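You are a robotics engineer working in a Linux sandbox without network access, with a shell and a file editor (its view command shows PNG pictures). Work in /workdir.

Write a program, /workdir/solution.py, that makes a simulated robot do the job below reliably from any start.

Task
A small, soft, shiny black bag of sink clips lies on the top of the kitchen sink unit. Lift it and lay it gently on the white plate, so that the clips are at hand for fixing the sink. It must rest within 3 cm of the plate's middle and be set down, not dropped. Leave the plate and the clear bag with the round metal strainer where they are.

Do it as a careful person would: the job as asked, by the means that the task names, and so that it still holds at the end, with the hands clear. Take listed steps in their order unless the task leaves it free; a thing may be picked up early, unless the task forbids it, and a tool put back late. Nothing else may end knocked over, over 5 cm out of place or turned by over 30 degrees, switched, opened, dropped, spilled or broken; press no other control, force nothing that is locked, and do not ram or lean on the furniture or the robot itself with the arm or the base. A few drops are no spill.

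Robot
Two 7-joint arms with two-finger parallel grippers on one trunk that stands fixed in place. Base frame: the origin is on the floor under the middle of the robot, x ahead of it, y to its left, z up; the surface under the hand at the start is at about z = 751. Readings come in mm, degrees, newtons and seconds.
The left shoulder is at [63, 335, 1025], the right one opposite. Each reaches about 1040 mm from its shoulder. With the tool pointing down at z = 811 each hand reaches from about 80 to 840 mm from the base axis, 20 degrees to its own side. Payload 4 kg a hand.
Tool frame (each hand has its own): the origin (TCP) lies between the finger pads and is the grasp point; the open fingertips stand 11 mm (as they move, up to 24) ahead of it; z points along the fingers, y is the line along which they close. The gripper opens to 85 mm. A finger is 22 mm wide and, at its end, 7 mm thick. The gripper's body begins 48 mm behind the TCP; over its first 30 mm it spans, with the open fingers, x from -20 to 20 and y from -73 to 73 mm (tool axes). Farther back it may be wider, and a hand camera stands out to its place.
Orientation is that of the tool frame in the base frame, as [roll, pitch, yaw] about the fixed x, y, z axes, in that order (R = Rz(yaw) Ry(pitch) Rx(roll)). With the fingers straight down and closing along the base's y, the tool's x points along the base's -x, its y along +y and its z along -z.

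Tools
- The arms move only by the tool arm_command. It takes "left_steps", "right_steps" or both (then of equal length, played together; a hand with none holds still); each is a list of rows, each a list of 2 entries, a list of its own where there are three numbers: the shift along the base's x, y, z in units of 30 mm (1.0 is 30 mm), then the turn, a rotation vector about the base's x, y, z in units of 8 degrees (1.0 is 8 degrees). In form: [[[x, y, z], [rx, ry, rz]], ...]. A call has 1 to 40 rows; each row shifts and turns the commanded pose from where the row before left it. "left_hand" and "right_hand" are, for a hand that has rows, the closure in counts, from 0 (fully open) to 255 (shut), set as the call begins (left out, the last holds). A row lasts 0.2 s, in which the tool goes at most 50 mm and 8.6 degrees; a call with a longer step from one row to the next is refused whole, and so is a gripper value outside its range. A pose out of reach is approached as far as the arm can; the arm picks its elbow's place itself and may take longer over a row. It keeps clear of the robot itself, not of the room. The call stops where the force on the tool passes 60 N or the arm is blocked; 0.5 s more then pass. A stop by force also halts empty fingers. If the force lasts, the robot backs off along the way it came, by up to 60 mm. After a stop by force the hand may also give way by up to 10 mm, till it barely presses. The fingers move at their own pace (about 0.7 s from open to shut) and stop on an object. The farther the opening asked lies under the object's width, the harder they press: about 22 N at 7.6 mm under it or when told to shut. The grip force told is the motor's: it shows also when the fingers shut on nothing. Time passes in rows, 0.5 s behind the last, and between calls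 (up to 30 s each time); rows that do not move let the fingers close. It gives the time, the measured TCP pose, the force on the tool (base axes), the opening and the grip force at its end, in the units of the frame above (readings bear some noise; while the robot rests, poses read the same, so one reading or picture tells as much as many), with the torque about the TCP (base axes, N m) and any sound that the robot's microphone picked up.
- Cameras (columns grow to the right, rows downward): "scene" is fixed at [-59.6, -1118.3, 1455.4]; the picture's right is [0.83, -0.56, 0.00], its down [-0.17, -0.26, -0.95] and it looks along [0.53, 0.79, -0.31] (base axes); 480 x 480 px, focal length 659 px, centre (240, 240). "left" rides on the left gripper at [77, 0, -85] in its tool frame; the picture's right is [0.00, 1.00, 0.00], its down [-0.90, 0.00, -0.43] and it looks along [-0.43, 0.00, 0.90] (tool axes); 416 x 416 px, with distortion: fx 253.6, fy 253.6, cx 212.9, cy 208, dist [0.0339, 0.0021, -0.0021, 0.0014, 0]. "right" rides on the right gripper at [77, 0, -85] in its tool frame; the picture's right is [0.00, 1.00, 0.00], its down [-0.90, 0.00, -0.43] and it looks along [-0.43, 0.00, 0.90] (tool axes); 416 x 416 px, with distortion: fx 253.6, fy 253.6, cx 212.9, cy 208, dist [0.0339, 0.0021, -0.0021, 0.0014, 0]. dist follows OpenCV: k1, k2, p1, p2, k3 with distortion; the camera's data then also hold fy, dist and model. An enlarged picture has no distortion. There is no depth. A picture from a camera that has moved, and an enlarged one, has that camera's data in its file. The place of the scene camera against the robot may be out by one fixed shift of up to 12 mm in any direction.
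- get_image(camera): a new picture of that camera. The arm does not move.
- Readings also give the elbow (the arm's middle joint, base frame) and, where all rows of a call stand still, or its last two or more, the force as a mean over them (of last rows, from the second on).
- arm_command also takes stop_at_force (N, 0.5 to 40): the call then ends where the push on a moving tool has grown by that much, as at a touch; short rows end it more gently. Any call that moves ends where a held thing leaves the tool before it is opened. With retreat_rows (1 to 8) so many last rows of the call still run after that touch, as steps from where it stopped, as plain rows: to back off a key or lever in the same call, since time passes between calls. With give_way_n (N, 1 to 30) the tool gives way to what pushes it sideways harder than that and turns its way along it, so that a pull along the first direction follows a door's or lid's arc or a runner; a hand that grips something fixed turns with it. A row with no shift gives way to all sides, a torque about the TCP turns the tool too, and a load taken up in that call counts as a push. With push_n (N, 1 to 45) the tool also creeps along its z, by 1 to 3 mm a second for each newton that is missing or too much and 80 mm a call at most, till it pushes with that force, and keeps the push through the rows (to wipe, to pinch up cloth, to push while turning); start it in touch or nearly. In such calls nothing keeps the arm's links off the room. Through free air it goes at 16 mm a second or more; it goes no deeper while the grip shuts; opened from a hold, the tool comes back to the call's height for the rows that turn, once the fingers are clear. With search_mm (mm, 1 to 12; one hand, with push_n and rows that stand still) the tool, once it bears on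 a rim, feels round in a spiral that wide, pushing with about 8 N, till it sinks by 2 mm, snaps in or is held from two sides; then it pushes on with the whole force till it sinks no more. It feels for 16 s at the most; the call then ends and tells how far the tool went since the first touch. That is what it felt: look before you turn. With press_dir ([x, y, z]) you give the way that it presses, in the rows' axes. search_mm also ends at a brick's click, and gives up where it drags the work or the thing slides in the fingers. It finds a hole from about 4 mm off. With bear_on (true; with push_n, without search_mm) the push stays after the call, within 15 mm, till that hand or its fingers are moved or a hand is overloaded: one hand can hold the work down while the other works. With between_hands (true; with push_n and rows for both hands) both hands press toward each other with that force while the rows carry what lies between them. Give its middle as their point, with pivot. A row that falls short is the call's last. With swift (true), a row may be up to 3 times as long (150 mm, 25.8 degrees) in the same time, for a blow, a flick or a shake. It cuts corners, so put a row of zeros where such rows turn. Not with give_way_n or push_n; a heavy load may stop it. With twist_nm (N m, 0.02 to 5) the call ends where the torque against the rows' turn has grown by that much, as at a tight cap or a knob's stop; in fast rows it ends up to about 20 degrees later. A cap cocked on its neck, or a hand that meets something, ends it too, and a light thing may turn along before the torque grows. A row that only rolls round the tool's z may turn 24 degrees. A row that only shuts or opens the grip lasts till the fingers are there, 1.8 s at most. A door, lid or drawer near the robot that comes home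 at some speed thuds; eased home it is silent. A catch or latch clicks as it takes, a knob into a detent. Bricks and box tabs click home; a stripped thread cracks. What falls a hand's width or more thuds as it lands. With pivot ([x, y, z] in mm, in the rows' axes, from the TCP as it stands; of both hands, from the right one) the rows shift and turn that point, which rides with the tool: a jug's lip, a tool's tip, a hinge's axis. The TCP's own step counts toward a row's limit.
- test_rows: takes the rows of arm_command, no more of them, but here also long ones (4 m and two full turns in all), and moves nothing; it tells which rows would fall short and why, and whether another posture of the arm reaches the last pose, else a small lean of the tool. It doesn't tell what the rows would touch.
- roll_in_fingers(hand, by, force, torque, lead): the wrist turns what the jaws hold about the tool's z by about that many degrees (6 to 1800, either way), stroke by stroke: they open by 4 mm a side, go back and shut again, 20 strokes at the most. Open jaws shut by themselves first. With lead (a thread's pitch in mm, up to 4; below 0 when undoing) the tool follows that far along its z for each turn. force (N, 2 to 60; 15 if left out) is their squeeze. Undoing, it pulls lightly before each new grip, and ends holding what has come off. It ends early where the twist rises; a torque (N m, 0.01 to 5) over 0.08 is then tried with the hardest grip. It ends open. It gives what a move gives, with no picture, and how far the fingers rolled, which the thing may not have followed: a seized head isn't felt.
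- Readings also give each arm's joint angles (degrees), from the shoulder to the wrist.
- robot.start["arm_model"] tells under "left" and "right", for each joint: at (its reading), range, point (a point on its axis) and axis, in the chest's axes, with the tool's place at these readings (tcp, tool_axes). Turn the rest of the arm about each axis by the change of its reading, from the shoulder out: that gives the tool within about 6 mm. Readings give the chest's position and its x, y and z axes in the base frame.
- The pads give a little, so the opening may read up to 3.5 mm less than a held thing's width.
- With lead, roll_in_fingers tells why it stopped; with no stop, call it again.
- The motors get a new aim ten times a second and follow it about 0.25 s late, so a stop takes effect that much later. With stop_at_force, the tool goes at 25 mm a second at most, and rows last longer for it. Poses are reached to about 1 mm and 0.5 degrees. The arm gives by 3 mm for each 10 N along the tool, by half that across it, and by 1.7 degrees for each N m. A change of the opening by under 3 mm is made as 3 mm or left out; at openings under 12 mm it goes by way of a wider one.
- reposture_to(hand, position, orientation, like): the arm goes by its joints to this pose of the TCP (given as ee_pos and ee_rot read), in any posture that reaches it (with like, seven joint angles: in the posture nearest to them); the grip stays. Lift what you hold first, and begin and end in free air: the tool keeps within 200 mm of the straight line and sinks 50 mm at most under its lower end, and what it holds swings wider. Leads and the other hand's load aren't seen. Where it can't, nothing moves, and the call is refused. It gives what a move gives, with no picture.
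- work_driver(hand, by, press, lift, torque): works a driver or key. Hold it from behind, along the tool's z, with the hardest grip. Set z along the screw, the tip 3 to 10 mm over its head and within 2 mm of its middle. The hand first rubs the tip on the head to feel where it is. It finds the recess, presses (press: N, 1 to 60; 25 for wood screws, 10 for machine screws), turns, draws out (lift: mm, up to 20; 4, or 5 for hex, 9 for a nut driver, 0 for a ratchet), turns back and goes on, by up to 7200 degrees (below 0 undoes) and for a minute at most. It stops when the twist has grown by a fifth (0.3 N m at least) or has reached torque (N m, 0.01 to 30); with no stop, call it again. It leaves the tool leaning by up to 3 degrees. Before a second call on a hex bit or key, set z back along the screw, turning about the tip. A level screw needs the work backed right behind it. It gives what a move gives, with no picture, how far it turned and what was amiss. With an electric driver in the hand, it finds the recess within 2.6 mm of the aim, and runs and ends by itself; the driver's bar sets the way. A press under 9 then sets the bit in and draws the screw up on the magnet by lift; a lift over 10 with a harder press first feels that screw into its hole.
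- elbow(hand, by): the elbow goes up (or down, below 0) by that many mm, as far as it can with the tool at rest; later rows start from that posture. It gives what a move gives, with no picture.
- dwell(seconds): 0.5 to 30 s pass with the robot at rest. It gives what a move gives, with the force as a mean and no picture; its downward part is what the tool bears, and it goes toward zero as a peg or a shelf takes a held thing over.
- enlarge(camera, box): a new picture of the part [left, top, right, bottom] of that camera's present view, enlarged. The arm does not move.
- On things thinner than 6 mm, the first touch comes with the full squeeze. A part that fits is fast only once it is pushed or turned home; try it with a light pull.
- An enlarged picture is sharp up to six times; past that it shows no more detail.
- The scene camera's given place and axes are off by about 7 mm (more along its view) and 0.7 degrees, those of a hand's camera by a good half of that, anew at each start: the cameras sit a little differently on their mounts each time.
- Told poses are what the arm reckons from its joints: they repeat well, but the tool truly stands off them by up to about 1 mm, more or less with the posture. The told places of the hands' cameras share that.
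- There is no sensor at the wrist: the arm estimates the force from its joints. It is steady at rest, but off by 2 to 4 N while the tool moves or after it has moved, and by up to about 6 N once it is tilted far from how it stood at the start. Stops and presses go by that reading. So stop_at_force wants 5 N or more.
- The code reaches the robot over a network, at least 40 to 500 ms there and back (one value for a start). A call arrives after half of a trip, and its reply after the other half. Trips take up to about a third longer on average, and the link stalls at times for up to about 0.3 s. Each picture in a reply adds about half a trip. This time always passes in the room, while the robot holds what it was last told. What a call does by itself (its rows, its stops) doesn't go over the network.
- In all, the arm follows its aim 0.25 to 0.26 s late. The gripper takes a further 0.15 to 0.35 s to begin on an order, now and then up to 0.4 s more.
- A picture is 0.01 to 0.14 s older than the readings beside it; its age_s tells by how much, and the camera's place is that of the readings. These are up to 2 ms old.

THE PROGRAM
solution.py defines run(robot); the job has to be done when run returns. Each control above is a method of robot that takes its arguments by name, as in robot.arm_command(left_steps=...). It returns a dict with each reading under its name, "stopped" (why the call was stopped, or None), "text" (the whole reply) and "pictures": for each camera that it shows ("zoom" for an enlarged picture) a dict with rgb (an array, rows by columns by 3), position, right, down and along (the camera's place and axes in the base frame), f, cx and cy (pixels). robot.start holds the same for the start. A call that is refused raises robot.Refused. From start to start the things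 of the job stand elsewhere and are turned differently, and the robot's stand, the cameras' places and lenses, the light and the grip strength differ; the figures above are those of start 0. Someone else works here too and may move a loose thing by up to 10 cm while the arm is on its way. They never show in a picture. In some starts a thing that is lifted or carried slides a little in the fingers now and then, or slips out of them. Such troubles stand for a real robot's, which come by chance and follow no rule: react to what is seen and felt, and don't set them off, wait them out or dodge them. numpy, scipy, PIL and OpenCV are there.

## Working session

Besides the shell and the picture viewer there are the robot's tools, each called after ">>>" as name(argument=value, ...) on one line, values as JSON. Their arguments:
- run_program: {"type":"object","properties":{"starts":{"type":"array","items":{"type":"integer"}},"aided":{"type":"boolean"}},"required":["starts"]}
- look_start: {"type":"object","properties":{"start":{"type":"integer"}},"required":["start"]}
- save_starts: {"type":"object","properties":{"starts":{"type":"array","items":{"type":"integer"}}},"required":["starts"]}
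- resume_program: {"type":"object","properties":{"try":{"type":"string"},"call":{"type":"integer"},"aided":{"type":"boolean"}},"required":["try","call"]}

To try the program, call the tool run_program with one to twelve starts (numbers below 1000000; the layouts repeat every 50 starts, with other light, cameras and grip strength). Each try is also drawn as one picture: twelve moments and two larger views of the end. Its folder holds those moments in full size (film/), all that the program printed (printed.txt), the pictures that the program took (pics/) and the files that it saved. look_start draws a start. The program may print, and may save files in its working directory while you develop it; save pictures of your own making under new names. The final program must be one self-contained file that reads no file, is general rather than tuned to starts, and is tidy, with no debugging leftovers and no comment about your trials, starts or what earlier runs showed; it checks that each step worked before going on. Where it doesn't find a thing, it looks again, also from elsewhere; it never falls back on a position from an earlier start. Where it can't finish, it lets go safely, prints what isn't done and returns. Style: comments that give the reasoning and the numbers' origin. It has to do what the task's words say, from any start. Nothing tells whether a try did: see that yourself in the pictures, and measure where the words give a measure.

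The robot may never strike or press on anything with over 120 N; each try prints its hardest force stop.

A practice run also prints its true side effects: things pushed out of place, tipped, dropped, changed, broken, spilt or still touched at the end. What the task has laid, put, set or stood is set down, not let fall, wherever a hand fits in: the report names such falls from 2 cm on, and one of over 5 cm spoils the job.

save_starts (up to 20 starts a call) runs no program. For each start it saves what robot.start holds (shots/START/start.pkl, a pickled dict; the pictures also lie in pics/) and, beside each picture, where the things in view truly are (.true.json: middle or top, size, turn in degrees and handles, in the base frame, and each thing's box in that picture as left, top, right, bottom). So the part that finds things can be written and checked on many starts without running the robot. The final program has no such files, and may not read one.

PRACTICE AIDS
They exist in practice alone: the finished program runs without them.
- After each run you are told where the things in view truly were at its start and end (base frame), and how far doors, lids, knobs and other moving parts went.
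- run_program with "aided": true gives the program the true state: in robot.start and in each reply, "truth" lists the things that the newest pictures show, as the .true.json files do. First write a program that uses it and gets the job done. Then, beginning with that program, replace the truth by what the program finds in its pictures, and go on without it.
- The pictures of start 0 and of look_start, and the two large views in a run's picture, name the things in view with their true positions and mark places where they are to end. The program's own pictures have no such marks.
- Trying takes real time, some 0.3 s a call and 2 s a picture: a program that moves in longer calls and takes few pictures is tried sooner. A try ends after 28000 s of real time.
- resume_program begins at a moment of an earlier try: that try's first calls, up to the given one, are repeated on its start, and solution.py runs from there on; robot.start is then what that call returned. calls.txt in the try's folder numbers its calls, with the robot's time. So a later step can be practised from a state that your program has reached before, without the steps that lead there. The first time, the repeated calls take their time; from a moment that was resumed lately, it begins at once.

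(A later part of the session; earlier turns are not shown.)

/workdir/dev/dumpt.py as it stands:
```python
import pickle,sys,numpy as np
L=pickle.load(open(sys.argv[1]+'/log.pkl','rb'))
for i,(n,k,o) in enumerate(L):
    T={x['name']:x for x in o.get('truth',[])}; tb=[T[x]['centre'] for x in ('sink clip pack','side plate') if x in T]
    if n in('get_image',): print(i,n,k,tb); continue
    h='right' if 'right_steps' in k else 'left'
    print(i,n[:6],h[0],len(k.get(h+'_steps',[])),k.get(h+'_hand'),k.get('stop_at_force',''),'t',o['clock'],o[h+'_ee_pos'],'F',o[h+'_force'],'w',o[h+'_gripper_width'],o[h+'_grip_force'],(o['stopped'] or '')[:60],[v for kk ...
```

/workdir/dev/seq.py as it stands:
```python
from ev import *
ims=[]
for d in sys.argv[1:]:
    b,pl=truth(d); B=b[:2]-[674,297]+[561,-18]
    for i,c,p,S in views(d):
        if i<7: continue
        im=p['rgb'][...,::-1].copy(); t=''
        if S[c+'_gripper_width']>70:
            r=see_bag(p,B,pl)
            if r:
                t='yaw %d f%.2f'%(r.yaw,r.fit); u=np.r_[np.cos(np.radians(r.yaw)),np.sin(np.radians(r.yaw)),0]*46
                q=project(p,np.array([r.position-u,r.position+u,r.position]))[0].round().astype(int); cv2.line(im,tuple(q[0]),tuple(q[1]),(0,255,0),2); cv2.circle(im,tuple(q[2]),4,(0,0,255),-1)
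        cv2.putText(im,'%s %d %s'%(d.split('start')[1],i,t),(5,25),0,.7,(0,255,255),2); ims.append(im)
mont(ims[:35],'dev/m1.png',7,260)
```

```bash
cd /workdir && python dev/dumpt.py runs/025_start1506 | cut -c1-215 | sed -n '14,104p'; python dev/seq.py runs/025_start1506
```

```text
13 arm_co l 6 140  t 27.0 [626.6, 299.9, 1011.2] F [-1.8, 4.2, -1.1] w 40.8 9.7   [[630.0, 301.0, 1000.0], [542.0, -335.0, 927.0]]
14 arm_co l 25 140  t 32.8 [516.9, -299.7, 1010.9] F [-1.0, 2.5, -2.9] w 40.8 9.5   [[520.0, -302.0, 999.0], [542.0, -335.0, 927.0]]
15 get_image {'camera': 'left'} [[520.0, -301.0, 1000.0], [542.0, -335.0, 927.0]]
16 arm_co l 4 140  t 34.6 [435.6, -319.1, 1011.2] F [-1.2, 0.2, -4.2] w 40.8 9.3   [[439.0, -321.0, 1000.0], [542.0, -335.0, 927.0]]
17 get_image {'camera': 'left'} [[438.0, -322.0, 1000.0], [542.0, -335.0, 927.0]]
18 arm_co l 2 140  t 36.2 [451.2, -358.3, 1011.2] F [-1.0, 1.8, -3.2] w 40.8 9.3   [[454.0, -361.0, 1000.0], [542.0, -335.0, 927.0]]
19 arm_co l 15 140 5 t 38.0 [451.7, -358.7, 996.7] F [0.2, -0.4, -1.7] w 40.8 9.6 stopped in row 5 (left hand): the force on the tool changed   [[455.0, -361.0, 985.0], [542.0, -335.0, 927.0]]
20 arm_co l 12 140 7 t 41.0 [450.7, -358.7, 965.9] F [-1.0, 1.5, 2.1] w 41.2 11.5 stopped in row 12 (left hand): the force on the tool changed  [[454.0, -361.0, 957.0], [538.0, -336.0, 939.0]]
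21 arm_co l 5 0  t 43.7 [451.3, -358.9, 960.0] F [-0.8, 1.6, -1.5] w 85.2 0.1   [[467.0, -357.0, 958.0], [542.0, -335.0, 927.0]]
22 arm_co l 9 0  t 46.2 [451.3, -358.0, 1045.8] F [-1.3, 2.2, -2.9] w 85.2 0.1   [[470.0, -356.0, 957.0], [542.0, -335.0, 927.0]]
23 get_image {'camera': 'left'} [[470.0, -356.0, 957.0], [542.0, -335.0, 927.0]]
24 get_image {'camera': 'left'} [[470.0, -356.0, 957.0], [542.0, -335.0, 927.0]]
25 arm_co l 11 0 15 t 50.3 [477.4, -356.3, 998.3] F [-3.3, 2.7, -0.2] w 85.2 0.2   [[471.0, -356.0, 957.0], [542.0, -335.0, 927.0]]
26 arm_co l 11 0 10 t 53.2 [476.5, -355.6, 944.2] F [-0.2, 3.4, 1.4] w 85.2 0.1   [[487.0, -351.0, 953.0], [542.0, -335.0, 927.0]]
27 arm_co l 5 140  t 54.9 [477.0, -355.8, 959.4] F [-1.4, 1.8, 4.6] w 42.0 11.0   [[485.0, -359.0, 963.0], [546.0, -327.0, 929.0]]
28 arm_co l 6 140  t 56.9 [476.6, -356.1, 1010.4] F [-0.7, 0.8, -4.0] w 40.4 6.0   [[486.0, -360.0, 1011.0], [546.0, -326.0, 927.0]]
29 arm_co l 3 140  t 58.2 [507.2, -305.5, 1010.4] F [-0.3, 1.5, -3.9] w 40.4 6.2   [[516.0, -310.0, 1010.0], [546.0, -326.0, 927.0]]
30 get_image {'camera': 'left'} [[516.0, -309.0, 1011.0], [546.0, -326.0, 927.0]]
31 arm_co l 2 140  t 59.6 [545.0, -328.3, 1010.4] F [-1.8, -0.8, -2.6] w 40.4 6.6   [[554.0, -333.0, 1011.0], [546.0, -326.0, 927.0]]
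32 arm_co l 15 140 5 t 63.1 [545.0, -328.4, 965.4] F [-1.5, -1.8, 1.3] w 40.4 6.5 stopped in row 14 (left hand): the force on the tool changed  [[554.0, -333.0, 966.0], [546.0, -326.0, 927.0]]
33 arm_co l 5 0  t 65.3 [544.7, -328.7, 960.6] F [-1.5, 0.0, 0.2] w 85.2 0.0   [[541.0, -331.0, 955.0], [546.0, -326.0, 927.0]]
34 arm_co l 9 0  t 67.8 [545.0, -328.4, 1046.2] F [-1.7, 3.1, -3.4] w 85.2 0.0   [[526.0, -342.0, 1009.0], [546.0, -326.0, 927.0]]
35 get_image {'camera': 'left'} [[527.0, -341.0, 1010.0], [546.0, -326.0, 927.0]]
36 get_image {'camera': 'left'} [[526.0, -342.0, 1009.0], [546.0, -326.0, 927.0]]
37 arm_co l 2 0  t 70.2 [540.9, -381.6, 1040.4] F [-1.8, 0.1, -2.8] w 85.2 0.0   [[522.0, -393.0, 1001.0], [546.0, -326.0, 927.0]]
38 get_image {'camera': 'left'} [[517.0, -394.0, 1001.0], [546.0, -326.0, 927.0]]
39 arm_co l 3 0  t 72.1 [527.7, -418.2, 1041.2] F [-1.0, 1.4, -3.1] w 85.2 0.2   [[499.0, -436.0, 996.0], [546.0, -326.0, 927.0]]
40 get_image {'camera': 'left'} [[500.0, -429.0, 999.0], [546.0, -326.0, 927.0]]
41 arm_co l 10 0 15 t 75.3 [516.8, -441.3, 999.1] F [-0.5, 1.8, -2.4] w 85.2 0.0   [[493.0, -453.0, 959.0], [546.0, -326.0, 927.0]]
42 arm_co l 11 0 10 t 78.0 [518.0, -440.0, 964.8] F [-0.5, 5.1, -1.8] w 85.2 0.0 stopped in row 10 (left hand): the force on the tool changed  [[494.0, -441.0, 949.0], [548.0, -322.0, 927.0]]
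43 arm_co l 6 0  t 79.9 [517.3, -441.0, 1042.6] F [-1.7, 1.6, -3.1] w 85.2 0.0   [[487.0, -457.0, 996.0], [548.0, -322.0, 927.0]]
44 get_image {'camera': 'left'} [[487.0, -458.0, 996.0], [548.0, -322.0, 927.0]]
45 arm_co l 3 0  t 81.9 [580.7, -350.2, 1048.0] F [1.0, 0.9, -2.7] w 85.2 0.1   [[548.0, -355.0, 1004.0], [548.0, -322.0, 927.0]]
46 get_image {'camera': 'left'} [[545.0, -358.0, 1002.0], [548.0, -322.0, 927.0]]
47 arm_co l 6 0  t 84.5 [552.8, -368.5, 1042.8] F [-2.0, 0.8, 0.4] w 85.2 0.0   [[542.0, -391.0, 998.0], [548.0, -322.0, 927.0]]
48 get_image {'camera': 'left'} [[541.0, -397.0, 995.0], [548.0, -322.0, 927.0]]
49 arm_co l 8 0  t 87.5 [593.7, -412.9, 1043.2] F [-3.3, 1.6, -4.2] w 85.2 0.0   [[569.0, -412.0, 1001.0], [548.0, -322.0, 927.0]]
50 get_image {'camera': 'left'} [[567.0, -415.0, 1000.0], [548.0, -322.0, 927.0]]
51 arm_co l 2 0  t 89.2 [566.8, -440.5, 1043.7] F [1.1, 1.8, -1.5] w 85.2 0.0   [[538.0, -449.0, 1000.0], [548.0, -322.0, 927.0]]
52 get_image {'camera': 'left'} [[540.0, -448.0, 1002.0], [548.0, -322.0, 927.0]]
53 get_image {'camera': 'left'} [[532.0, -463.0, 956.0], [548.0, -322.0, 927.0]]
54 arm_co l 3 0  t 92.5 [581.1, -349.8, 1048.3] F [-1.3, 0.7, -1.5] w 85.2 0.0   [[532.0, -463.0, 955.0], [548.0, -322.0, 927.0]]
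55 get_image {'camera': 'left'} [[532.0, -463.0, 955.0], [548.0, -322.0, 927.0]]
56 arm_co l 5 0  t 94.8 [381.4, -349.3, 1047.5] F [-0.8, -0.4, -0.8] w 85.2 0.1   [[532.0, -463.0, 955.0], [548.0, -322.0, 927.0]]
57 get_image {'camera': 'left'} [[532.0, -463.0, 955.0], [548.0, -322.0, 927.0]]
58 arm_co l 8 0  t 97.8 [572.1, -129.7, 1047.9] F [0.3, 0.4, -1.2] w 85.2 0.0   [[532.0, -463.0, 955.0], [548.0, -322.0, 927.0]]
59 get_image {'camera': 'left'} [[532.0, -463.0, 955.0], [548.0, -322.0, 927.0]]
60 arm_co l 5 0  t 100.3 [571.3, 50.2, 1048.3] F [0.3, -0.5, -1.6] w 85.2 0.1   [[532.0, -463.0, 955.0], [548.0, -322.0, 927.0]]
61 get_image {'camera': 'left'} [[532.0, -463.0, 955.0], [548.0, -322.0, 927.0]]
62 elbow l 0 None  t 102.9 [571.3, 50.1, 1047.4] F [0.0, 2.7, -1.1] w 85.2 0.2   [[532.0, -463.0, 955.0], [548.0, -322.0, 927.0]]
63 arm_co l 5 0  t 104.6 [421.6, -19.5, 1048.0] F [-2.1, 3.2, -1.5] w 85.2 0.1   [[532.0, -463.0, 955.0], [548.0, -322.0, 927.0]]
64 get_image {'camera': 'left'} [[532.0, -463.0, 955.0], [548.0, -322.0, 927.0]]
65 elbow l 0 None  t 106.7 [421.7, -19.8, 1047.3] F [-0.1, 1.1, 0.2] w 85.2 0.0   [[532.0, -463.0, 955.0], [548.0, -322.0, 927.0]]
66 arm_co l 8 0  t 109.1 [421.4, 269.9, 1047.2] F [-0.3, 0.3, 0.2] w 85.2 0.0   [[532.0, -463.0, 955.0], [548.0, -322.0, 927.0]]
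67 get_image {'camera': 'left'} [[532.0, -463.0, 955.0], [548.0, -322.0, 927.0]]
68 arm_co l 5 0  t 112.5 [621.9, 270.6, 1048.5] F [-1.6, 1.2, -0.3] w 85.2 0.1   [[532.0, -463.0, 955.0], [548.0, -322.0, 927.0]]
69 get_image {'camera': 'left'} [[532.0, -463.0, 955.0], [548.0, -322.0, 927.0]]
70 arm_co l 19 0  t 117.6 [538.6, -453.2, 1042.4] F [-2.4, 2.3, -1.4] w 85.2 0.0   [[532.0, -463.0, 955.0], [548.0, -322.0, 927.0]]
71 get_image {'camera': 'left'} [[532.0, -463.0, 955.0], [548.0, -322.0, 927.0]]
72 arm_co l 9 0 15 t 120.7 [545.3, -464.1, 999.3] F [-1.4, 2.3, -0.9] w 85.2 0.1   [[532.0, -463.0, 955.0], [548.0, -322.0, 927.0]]
73 arm_co l 11 0 10 t 123.6 [546.0, -463.0, 952.5] F [-1.6, 2.5, 6.3] w 86.3 0.6   [[535.0, -449.0, 946.0], [549.0, -312.0, 927.0]]
74 arm_co l 5 140  t 125.3 [546.7, -462.9, 961.6] F [-2.5, 3.8, 5.5] w 40.4 7.2   [[539.0, -450.0, 949.0], [552.0, -304.0, 927.0]]
75 arm_co l 6 140  t 127.4 [545.0, -463.9, 1012.8] F [-3.1, 0.3, -2.9] w 37.6 0.1 stopped in row 6 (left hand): the held thing left the tool;   [[552.0, -465.0, 955.0], [552.0, -304.0, 927.0]]
76 arm_co l 5 175  t 129.5 [544.9, -464.0, 1012.6] F [-3.0, 0.2, -2.8] w 26.8 0.0   [[552.0, -465.0, 955.0], [552.0, -304.0, 927.0]]
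77 arm_co l 5 210  t 131.4 [544.9, -464.0, 1012.6] F [-2.9, 0.4, -2.8] w 14.8 0.2   [[552.0, -465.0, 954.0], [552.0, -304.0, 927.0]]
78 arm_co l 5 0  t 134.1 [544.9, -463.9, 1012.5] F [-3.1, 0.4, -2.8] w 85.2 0.0   [[552.0, -465.0, 955.0], [552.0, -304.0, 927.0]]
79 arm_co l 2 0  t 135.2 [544.8, -463.7, 1042.2] F [-1.4, 2.1, -1.0] w 85.2 0.1   [[552.0, -465.0, 954.0], [552.0, -304.0, 927.0]]
80 get_image {'camera': 'left'} [[552.0, -465.0, 955.0], [552.0, -304.0, 927.0]]
81 arm_co l 4 0  t 137.0 [582.4, -348.7, 1046.8] F [-1.7, 1.1, -0.7] w 85.2 0.1   [[552.0, -465.0, 955.0], [552.0, -304.0, 927.0]]
82 get_image {'camera': 'left'} [[552.0, -465.0, 955.0], [552.0, -304.0, 927.0]]
83 arm_co l 5 0  t 140.0 [383.5, -348.0, 1046.5] F [-1.5, 1.6, -1.6] w 85.2 0.0   [[552.0, -465.0, 955.0], [552.0, -304.0, 927.0]]
84 get_image {'camera': 'left'} [[552.0, -465.0, 955.0], [552.0, -304.0, 927.0]]
85 arm_co l 5 0  t 142.3 [556.7, -446.8, 1042.4] F [-1.4, 2.4, -2.2] w 85.2 0.0   [[552.0, -465.0, 955.0], [552.0, -304.0, 927.0]]
86 get_image {'camera': 'left'} [[552.0, -465.0, 955.0], [552.0, -304.0, 927.0]]
87 arm_co l 9 0 15 t 146.3 [553.4, -454.9, 1000.1] F [-2.4, 1.7, -2.2] w 85.2 0.1   [[552.0, -465.0, 954.0], [552.0, -304.0, 927.0]]
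88 arm_co l 11 0 10 t 149.2 [553.2, -455.3, 944.8] F [-1.5, 0.9, 1.0] w 85.2 0.4   [[553.0, -442.0, 943.0], [552.0, -304.0, 927.0]]
89 arm_co l 5 140  t 150.9 [554.3, -453.7, 958.3] F [-2.2, 3.3, 1.7] w 44.0 14.6   [[554.0, -446.0, 952.0], [552.0, -304.0, 927.0]]
90 arm_co l 6 140  t 152.8 [554.0, -454.8, 1011.6] F [-1.5, 2.3, -4.4] w 42.0 12.5   [[554.0, -448.0, 1002.0], [552.0, -304.0, 927.0]]
91 arm_co l 7 140  t 155.0 [516.6, -292.5, 1011.9] F [-0.4, 0.4, -2.7] w 41.6 12.2   [[513.0, -285.0, 1004.0], [552.0, -304.0, 927.0]]
92 get_image {'camera': 'left'} [[513.0, -285.0, 1004.0], [552.0, -304.0, 927.0]]
93 arm_co l 1 140  t 156.4 [519.1, -269.8, 1011.4] F [1.4, 0.5, -1.2] w 41.6 13.1   [[515.0, -262.0, 1004.0], [552.0, -304.0, 927.0]]
94 get_image {'camera': 'left'} [[516.0, -262.0, 1004.0], [552.0, -304.0, 927.0]]
95 arm_co l 2 140  t 157.8 [549.0, -304.5, 1011.3] F [-0.8, 1.9, -3.4] w 41.6 12.3   [[545.0, -296.0, 1004.0], [552.0, -304.0, 927.0]]
96 arm_co l 15 140 5 t 161.2 [549.1, -304.4, 966.5] F [-1.4, 2.4, 0.1] w 42.0 13.5 stopped in row 14 (left hand): the force on the tool changed  [[545.0, -296.0, 960.0], [552.0, -304.0, 927.0]]
97 arm_co l 5 0  t 163.5 [549.7, -304.0, 963.0] F [-1.9, 2.9, 0.5] w 85.2 0.3   [[546.0, -291.0, 949.0], [552.0, -304.0, 927.0]]
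98 arm_co l 9 0  t 166.0 [549.5, -303.2, 1047.1] F [-0.6, -0.8, -3.1] w 85.2 0.0   [[547.0, -289.0, 949.0], [552.0, -304.0, 927.0]]
99 get_image {'camera': 'left'} [[547.0, -289.0, 949.0], [552.0, -304.0, 927.0]]
100 arm_co l 3 0  t 167.9 [488.9, -222.7, 1076.9] F [-0.8, 0.0, -2.0] w 85.2 0.0   [[547.0, -289.0, 949.0], [552.0, -304.0, 927.0]]
```

View /workdir/dev/m1.png

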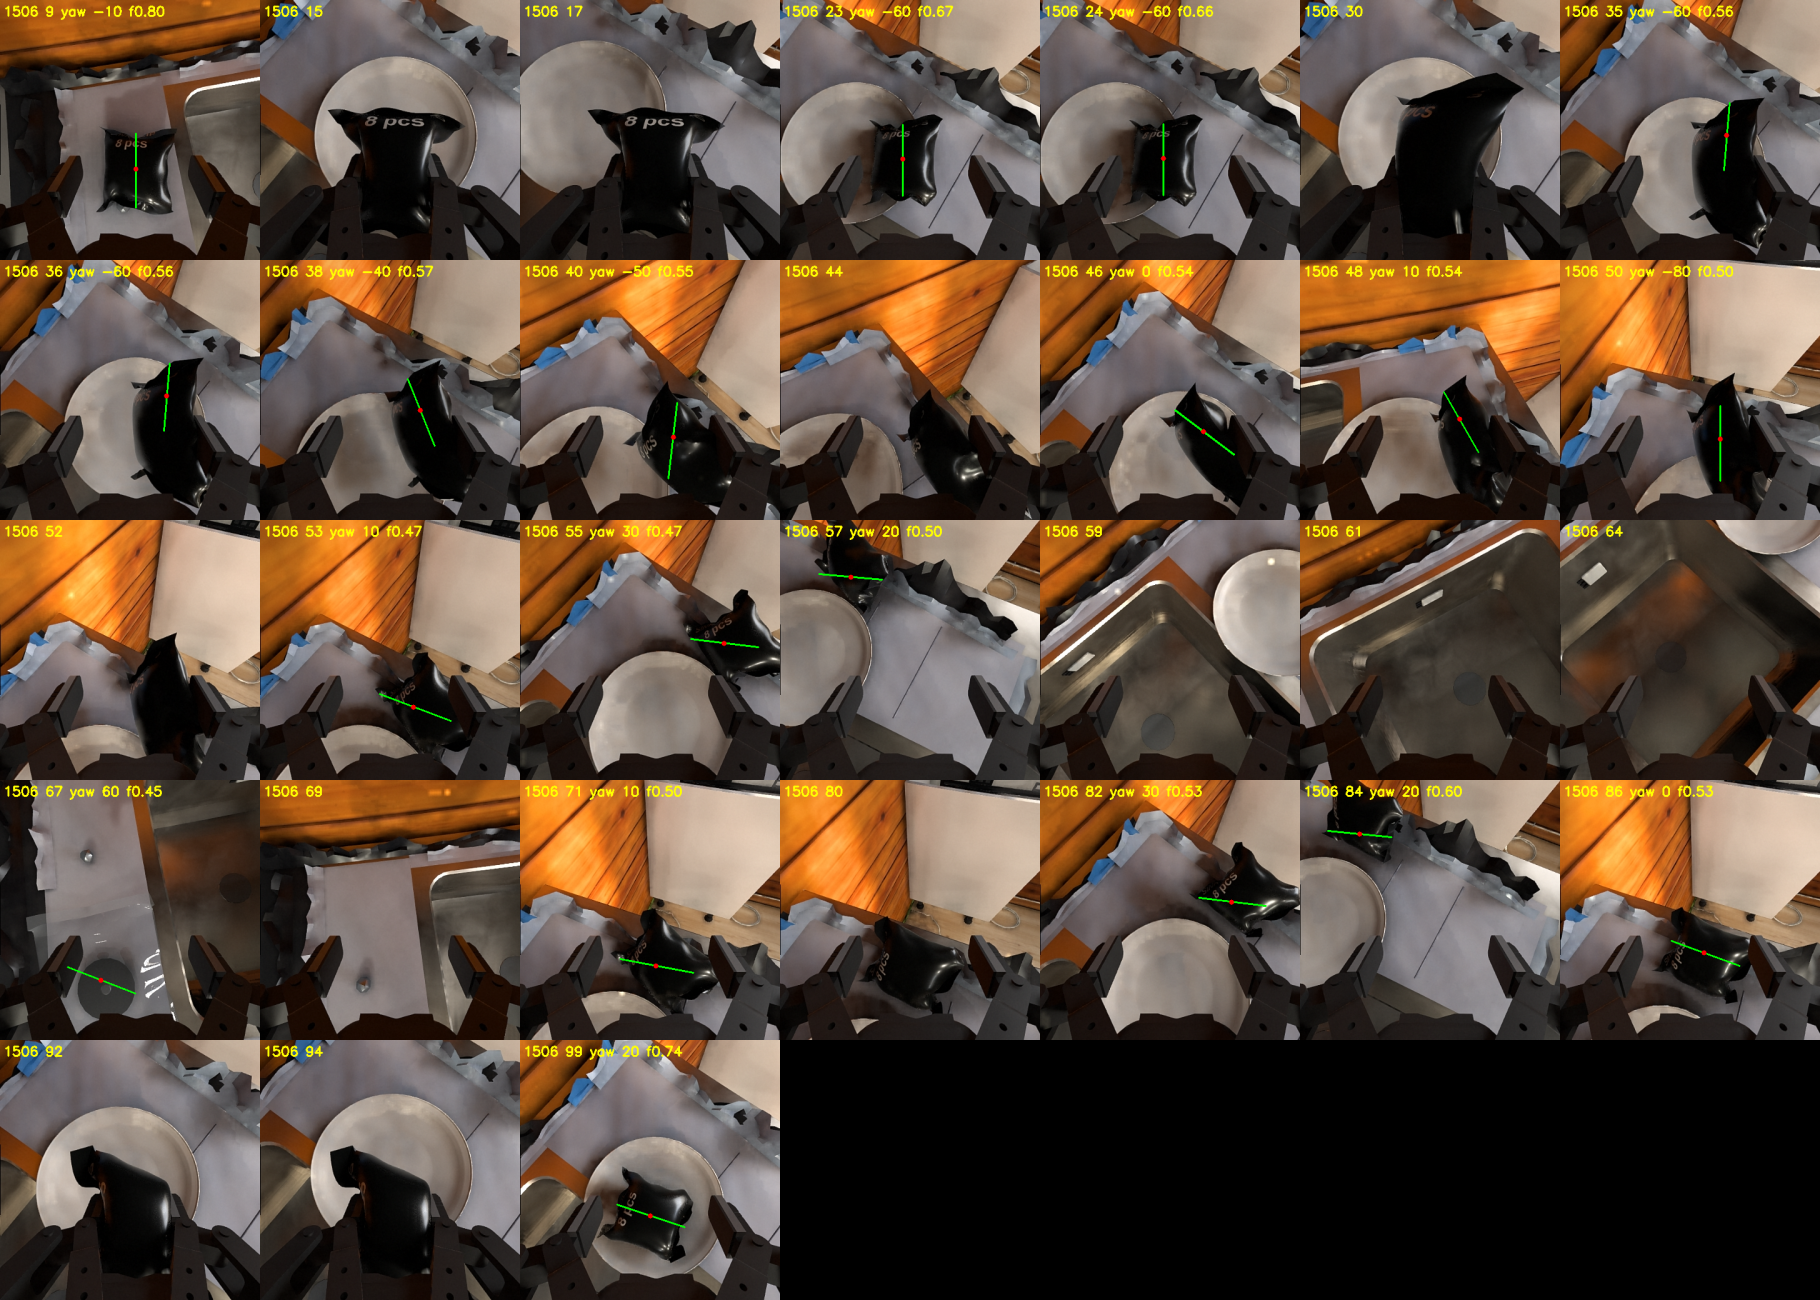

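```bash
cd /workdir && cp dev/sol.py solution.py && wc -l dev/sol.py && sed -n 1,330p dev/sol.py
```

```text
645 dev/sol.py
"""Lay the black bag of sink clips on the white plate.

The hand cameras find the basin (which places the walls and the cabinet), the plate and the bag.
The left hand takes the bag with a light grip, carries it low, lowers it till it touches the plate,
and then measures where it lies.  Whatever went wrong on the way leads to a new look and a new grip.

Units are mm, degrees and newtons, in the robot's base frame.
"""
import itertools
from collections import namedtuple

import cv2
import numpy as np
from scipy.spatial.transform import Rotation

# The sink unit, as measured.  The robot may stand anywhere square before it, so heights are
# absolute, while x and y count from the middle of the basin, which is found in the pictures.
WORKTOP_Z = 917.0
BASIN_FLOOR_Z = 751.0
BASIN_HALF = 222.0
BASIN_CORNER = 35.0
STEEL_RIM_HALF = (240.0, 256.0)
BACK_WALL_X = 294.0
LEFT_WALL_Y = 488.0
CABINET_FRONT_X = -41.0
CABINET_UNDERSIDE_Z = 1385.0
PLAIN_X = (-270.0, 240.0)  # the worktop inside the crumpled black film that runs round its edge
PLAIN_Y = (-470.0, 405.0)

# The things, as measured.
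PLATE_RADIUS = 100.0
PLATE_RIM_Z = WORKTOP_Z + 20
PLATE_FLOOR_Z = WORKTOP_Z + 5
BAG_HALF = (46.0, 39.0, 30.0)  # length, width, height: only the width fits the 85 mm jaws freely

# The left arm.  Upper arm and forearm add up to 735 mm; 20 mm less keeps the elbow bent.
SHOULDER = np.array([63.0, 335.0, 1025.0])
WRIST_BEHIND_TCP = 310.0
WRIST_REACH = 715.0
LEAST_LEAN = 35  # a hand that leans at least this much keeps its wrist well below the cabinet

# Boxes (x, y and z ranges in the tool frame) round the open hand, for keeping it off the furniture.
HAND_BOXES = [((-11, 11), (-50, 50), (-48, 11)),  # fingers
              ((-20, 20), (-73, 73), (-78, -48)),  # knuckles
              ((-70, 95), (-25, 25), (-120, -78)),  # camera, and the box opposite it
              ((40, 95), (-45, 45), (-190, -150)),  # sensor housing on the flange
              ((-40, 40), (-40, 40), (-345, -78))]  # body and wrist
HELD_BAG_BOXES = [((-30, 30), (-18, 18), (-50, 25)), ((22, 38), (-44, 44), (20, 35))]
GROUND_MARGIN = 8.0  # a moving hand strays by up to 6 mm, and it grips 2 mm below the planned pose
MARGIN = 14.0  # sideways, the 8 mm by which the basin may be misplaced add to the straying

# The bag is fuller on its left.  A finger that lands there rolls it over, while the slack right side
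# gives way, so the hand may come down from 14 mm left of the outline's middle to 4 mm right of it.
AIM_LEFT = (14.0 - 4.0) / 2

BAG_HANG = 45.0  # a pinched bag reaches this far below the TCP
CARRY_Z = PLATE_RIM_Z + BAG_HANG + 30  # low, so that a bag that slips has not far to fall
LOOK_HEIGHT = 95.0  # from this far above the bag's middle the camera sees all of it between the fingers
LOOK_Z = PLATE_FLOOR_Z + BAG_HALF[2] + LOOK_HEIGHT

# Closures for gaps of 38, 27 and 15 mm.  The first pinches the bag with about 10 N; empty jaws read 0.
CLOSURES = (140, 175, 210)
HOLDING_FORCE = 4.0

# The bag fits its template with 0.45 to 0.9, shadows and the black film with up to 0.5.
LEAST_FIT, SURE_FIT = 0.42, 0.55

# The task allows 30 mm, and the bag's middle is seen to about 10 mm.
ALLOWED_OFFSET = 30.0 - 10.0
ATTEMPTS = 5

Bag = namedtuple("Bag", "position yaw fit")


class Slipped(Exception):
    """The fingers missed or lost the bag."""


class Blocked(Exception):
    """An arm did not get where it was sent."""

    def __init__(self, side, position):
        super().__init__(f"the {side} hand didn't get to {np.round(position)}")


class Unfinished(Exception):
    """The job can't be done."""


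# ---------------------------------------------------------------- geometry

def corners(box):
    return np.array(list(itertools.product(*box)), float)


def orientation(heading, lean, roll=0):
    """Fingers down, leaning by `lean` towards `heading`; with no roll the camera is on the far side."""
    return Rotation.from_euler("ZYX", [heading, -lean, 180], degrees=True) * Rotation.from_euler("z", roll, degrees=True)


def direction(heading):
    return np.array([np.cos(np.radians(heading)), np.sin(np.radians(heading)), 0])


def bearing(position):
    """The direction from the left shoulder to a place."""
    x, y = np.asarray(position[:2]) - SHOULDER[:2]
    return np.degrees(np.arctan2(y, x))


def in_reach(position, rotation):
    wrist = position - rotation.apply([0, 0, WRIST_BEHIND_TCP])
    return np.linalg.norm(wrist - SHOULDER) <= WRIST_REACH


def lean_for(place):
    """The least lean with which the left hand gets above a place: leaning brings the wrist nearer."""
    for lean in range(LEAST_LEAN, 66):
        if in_reach(np.append(place[:2], LOOK_Z), orientation(bearing(place), lean)):
            return lean
    raise Unfinished(f"{np.round(place)} is out of the left arm's reach")


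def pointing_at(place):
    return orientation(bearing(place), lean_for(place))


def all_clear(basin, plate, points):
    """Whether the points keep off the furniture and the plate, which may overhang the basin."""
    x, y, z = (points - [*basin, 0]).T
    over_plate = np.linalg.norm(points[:, :2] - plate, axis=1) < PLATE_RADIUS + MARGIN
    over_basin = np.maximum(abs(x), abs(y)) < BASIN_HALF - MARGIN
    ground = np.select([over_plate, over_basin], [PLATE_FLOOR_Z, BASIN_FLOOR_Z], WORKTOP_Z)
    return np.all((z > ground + GROUND_MARGIN)
                  & (x < BACK_WALL_X - MARGIN) & (y < LEFT_WALL_Y - MARGIN)
                  & ((x < CABINET_FRONT_X - MARGIN) | (z < CABINET_UNDERSIDE_Z - MARGIN)))


def plan_grasp(basin, plate, bag):
    """The best pose in which the hand can go straight down to the bag and up again.

    In the open that is across the bag's middle, with the lean that the plate calls for, so that the
    bag arrives there level.  Near a wall the hand may have to stand more upright, roll, or take the
    bag off its middle, by so little that the fingers are still on it.
    """
    def cost(choice):
        heading, lean, roll, shift = choice
        skew = abs((heading - roll - bag.yaw + 90) % 180 - 90)
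        # Along the bag is about as good as 25 degrees askew, since its seams give way.
        return (min(skew, 90 - skew + 25) + abs(lean - wanted_lean) / 2 + abs(heading - straight) / 5
                + abs(roll) / 2 + 2 * abs(shift))

    hand = np.vstack([corners((x, y, np.linspace(*z, 1 + (z[1] - z[0]) // 15))) for x, y, z in HAND_BOXES])
    straight, wanted_lean = 5 * round(bearing(bag.position) / 5), lean_for(plate)
    # These ranges keep the wrist off its joint limits, and the elbow above the worktop.
    choices = itertools.product(range(straight - 40, straight + 61, 5), range(wanted_lean + 20, -16, -5),
                                range(-90, 91, 15), (0, -20, 20, -32, 32))
    for heading, lean, roll, shift in sorted(choices, key=cost):
        rotation = orientation(heading, lean, roll)
        bottom = bag.position + shift * direction(heading - roll) + AIM_LEFT * direction(heading - roll + 90)
        top = np.append(bottom[:2], max(CARRY_Z, bottom[2] + LOOK_HEIGHT))
        level = abs(rotation.apply([0, 1, 0])[2]) < 0.25  # one open finger is at most 20 mm lower
        if level and all(in_reach(end, rotation) and all_clear(basin, plate, end + rotation.apply(hand))
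                         for end in (bottom, top)):
            return bottom, rotation
    raise Unfinished("it lies where the hand doesn't fit")


# ---------------------------------------------------------------- vision

def project(picture, points):
    """The pixels of points in the base frame, and which of the points are before the lens."""
    offset = points - picture["position"]
    depth = offset @ picture["along"]
    x, y = (offset @ picture[axis] / np.maximum(depth, 1.0) for axis in ("right", "down"))
    k1, k2, p1, p2, k3 = picture.get("dist", np.zeros(5))
    r2 = x * x + y * y
    radial = 1 + r2 * (k1 + r2 * (k2 + r2 * k3))
    u = x * radial + 2 * p1 * x * y + p2 * (r2 + 2 * x * x)
    v = y * radial + p1 * (r2 + 2 * y * y) + 2 * p2 * x * y
    pixels = np.stack([picture["cx"] + picture["f"] * u, picture["cy"] + picture.get("fy", picture["f"]) * v], axis=-1)
    return pixels - 0.5, (depth > 1) & (r2 < 2)  # r2 is 1.4 in the picture's corners


def camera_error(picture, position, rotation):
    """How far the camera sits beside its stated place, along the tool's y; 0 if that doesn't show.

    This error reaches 10 mm, and the open jaws have only 4 mm to spare on each side of the bag.
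    In the start pose the pads' sides (5 mm wide, in the plane x = 11) shine as two bars, 93 mm
    apart, with the TCP midway between them.
    """
    step = 0.5
    y = np.arange(-70, 70, step)
    plane = np.array([position + rotation.apply(corners(([11], y, [z]))) for z in range(-19, 1)])
    pixels = project(picture, plane)[0].astype(np.float32)
    sampled = cv2.remap(picture["rgb"], pixels, None, cv2.INTER_LINEAR, borderMode=cv2.BORDER_REPLICATE)
    light = np.log(sampled.mean(axis=2) + 5).mean(axis=0)
    beside = np.maximum(*(np.roll(light, round(shift / step)) for shift in (-4.5, 4.5)))
    shine = np.convolve(light - beside, np.ones(7) / 7, "same")  # 0.3 log units or more on a bar
    bars = [np.argmax(np.where(abs(y - expected) < 18, shine, -np.inf)) for expected in (-46.5, 46.5)]
    # The camera's error towards or from the fingers changes their apparent distance by up to 15 mm.
    found = shine[bars].min() > 0.15 and abs(y[bars[1]] - y[bars[0]] - 93) < 18
    return -y[bars].mean() if found else 0.0


def unhidden(picture, position, rotation, opening):
    """The mask of pixels not covered by the camera's own fingers, or by the bag that they hold."""
    inner = opening / 2
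    boxes = [((-25, 25), (-35, 35), (-78, -55))] + (HELD_BAG_BOXES if opening < 70 else [])
    for side in (-1, 1):
        boxes += [((-11, 11), (inner * side, (inner + 7) * side), (-28, 11)),
                  ((-13, 13), ((inner - 5) * side, (inner + 20) * side), (-70, -28)),
                  ((-8, 8), (inner * side, 70 * side), (-78, -45 if opening > 70 else -32))]
    mask = np.zeros(picture["rgb"].shape[:2], np.uint8)
    mask[3:-3, 3:-3] = 1
    pinhole = dict(picture, dist=np.zeros(5))  # the lens model doesn't hold outside the picture
    for box in boxes:
        pixels, _ = project(pinhole, position + rotation.apply(corners(box)))
        hull = cv2.convexHull(np.round(pixels).astype(np.int32))
        cv2.fillConvexPoly(mask, hull, 0)
        cv2.polylines(mask, [hull], True, 0, 20)  # 10 pixels of margin for the camera's mounting error
    return mask


class TopView:
    """A picture redrawn as seen from straight above, true to scale for things at the height z."""

    def __init__(self, picture, z, centre, half, step=2.5):
        self.eye, self.z, self.step = picture["position"], z, step
        self.xy = np.stack(np.meshgrid(*[np.arange(c - h, c + h, step) for c, h in zip(centre, half)],
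                                       indexing="ij"), axis=-1)
        pixels, ahead = project(picture, np.insert(self.xy, 2, z, axis=-1))
        pixels = np.where(ahead[..., None], pixels, -1).astype(np.float32)
        self.rgb = cv2.remap(picture["rgb"].astype(np.float32), pixels, None, cv2.INTER_LINEAR,
                             borderMode=cv2.BORDER_REPLICATE)
        self.valid = cv2.remap(picture["unhidden"], pixels, None, cv2.INTER_NEAREST) > 0

    def seen_at(self, z):
        """Where the line of sight through each cell meets the height z."""
        return self.eye[:2] + (self.xy - self.eye[:2]) * (self.eye[2] - z) / (self.eye[2] - self.z)

    def disc(self, radius):
        return cv2.getStructuringElement(cv2.MORPH_ELLIPSE, (2 * round(radius / self.step) + 1,) * 2)


def outline(half_x, half_y, corner, spacing):
    """Rows of (x, y, normal's x, normal's y) along a rectangle with rounded corners."""
    flat_x, flat_y = half_x - corner, half_y - corner
    quarter = [(half_x, y, 1, 0) for y in np.arange(spacing / 2, flat_y, spacing)]
    quarter += [(x, half_y, 0, 1) for x in np.arange(spacing / 2, flat_x, spacing)]
    quarter += [(flat_x + corner * np.cos(a), flat_y + corner * np.sin(a), np.cos(a), np.sin(a))
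                for a in np.arange(spacing / 2, corner * np.pi / 2, spacing) / max(corner, 1)]
    return np.vstack([np.multiply(quarter, (sx, sy, sx, sy)) for sx in (-1, 1) for sy in (-1, 1)])


def fit_outline(views, points, least_score):
    """The best place for an outline, or None if it scores under `least_score`.

    A point votes where an edge runs its way, however faint, so the light's strength and colour
    don't matter.  Clutter earns up to 0.4 a point by chance; the score is what lies above that.
    """
    votes = seen = 0
    for view in views:
        logs = cv2.GaussianBlur(np.log(view.rgb + 15), (0, 0), 2.0 / view.step)
        gx, gy = np.gradient(logs, view.step, axis=(0, 1))
        xx, xy, yy = (cv2.GaussianBlur(np.mean(product, axis=2), (0, 0), 1.5 / view.step)
                      for product in (gx * gx, gx * gy, gy * gy))
        total = xx + yy + 0.002 ** 2  # a slope under 0.2 % a mm is the camera's grain
        valid = view.valid.astype(np.float32)
        for x, y, nx, ny in points:
            # The sixth power halves the vote of an edge that is 20 degrees off.
            edge = ((nx * nx * xx + 2 * nx * ny * xy + ny * ny * yy) / total).astype(np.float32) ** 6
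            shift = np.float32([[1, 0, -y / view.step], [0, 1, -x / view.step]])
            votes = votes + cv2.warpAffine(edge * valid, shift, valid.shape[::-1])
            seen = seen + cv2.warpAffine(valid, shift, valid.shape[::-1])
    score = (votes - 0.4 * seen) / len(points)
    best = np.unravel_index(np.argmax(score), score.shape)
    return views[0].xy[best] if score[best] >= least_score else None


def see_basin(pictures):
    """The middle of the basin, by its opening and its steel rim together, or None."""
    views = [TopView(picture, WORKTOP_Z, (570, 30), (450, 450), step=3.0) for picture in pictures]
    points = np.vstack([outline(BASIN_HALF, BASIN_HALF, BASIN_CORNER, 16), outline(*STEEL_RIM_HALF, 0, 16)])
    return fit_outline(views, points, least_score=0.2)


def see_plate(picture, near, within=(150, 150), least_score=0.1):
    """The middle of the plate, by its rim, or None.

    A whole rim scores about 0.5 and half a rim 0.15, clutter 0.1 in a wide view and 0.07 in a close one.
    """
    view = TopView(picture, PLATE_RIM_Z, near, np.add(within, PLATE_RADIUS), step=2.0)
    return fit_outline([view], outline(PLATE_RADIUS, PLATE_RADIUS, PLATE_RADIUS, 8), least_score)


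def outside_bag(offset, yaw):
    """How far each (x, y) offset from a bag's middle lies outside its footprint; below 0 it is inside."""
    return np.maximum(abs(offset @ direction(yaw)[:2]) - BAG_HALF[0], abs(offset @ direction(yaw + 90)[:2]) - BAG_HALF[1])


def bag_filter(yaw, step):
    """Gives the mean over the bag's footprint, less the mean over a 20 mm band round it."""
    half = round(76 / step)
    outside = outside_bag(np.dstack(np.mgrid[-half:half + 1, -half:half + 1]) * step, yaw)
    body, band = np.clip(0.5 - outside / 8, 0, 1), np.clip(1 - abs(outside - 10) / 12, 0, 1)
    return (body / body.sum() - band / band.sum()).astype(np.float32)


def fit_bag(view, plain, allowed):
    """The best dark, glinting patch of the bag's size whose middle is in `allowed`, or None.

    Darkness counts in full only before a `plain` background; elsewhere it may as well be the black
    film or a wall.
    """
    plain = plain & view.valid
    if plain.sum() * view.step ** 2 < 12000:  # under twice the bag's area: no background to judge by
        return None
    light = cv2.GaussianBlur(np.log(view.rgb[..., 1] + 5), (0, 0), 1.0)
    shade = cv2.morphologyEx(light, cv2.MORPH_OPEN, view.disc(8))  # wipes out glints and print
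    # Those stand 0.55 log units or more above the bag.  A patch with none is likely a shadow, and counts half.
    weight = allowed * np.clip(cv2.dilate((light - shade) * plain, view.disc(30)) / 0.55, 0.5, 1)
    bags = []
    for shadow in (0.35, 0.75):  # how far soft and hard shadows lie below the background; the bag is darker
        dark = np.clip((np.percentile(shade[plain], 65) - shade - shadow) / 0.4, 0, 1)
        dark = np.where(plain, dark, np.where(view.valid, np.minimum(dark, 0.5), 0.4)).astype(np.float32)
        for yaw in range(-90, 90, 10):
            fit = cv2.filter2D(dark, -1, bag_filter(yaw, view.step)) * weight
            bags.append(Bag(np.append(view.xy[np.unravel_index(fit.argmax(), fit.shape)], view.z), yaw, fit.max()))
    return best_of(bags)
```

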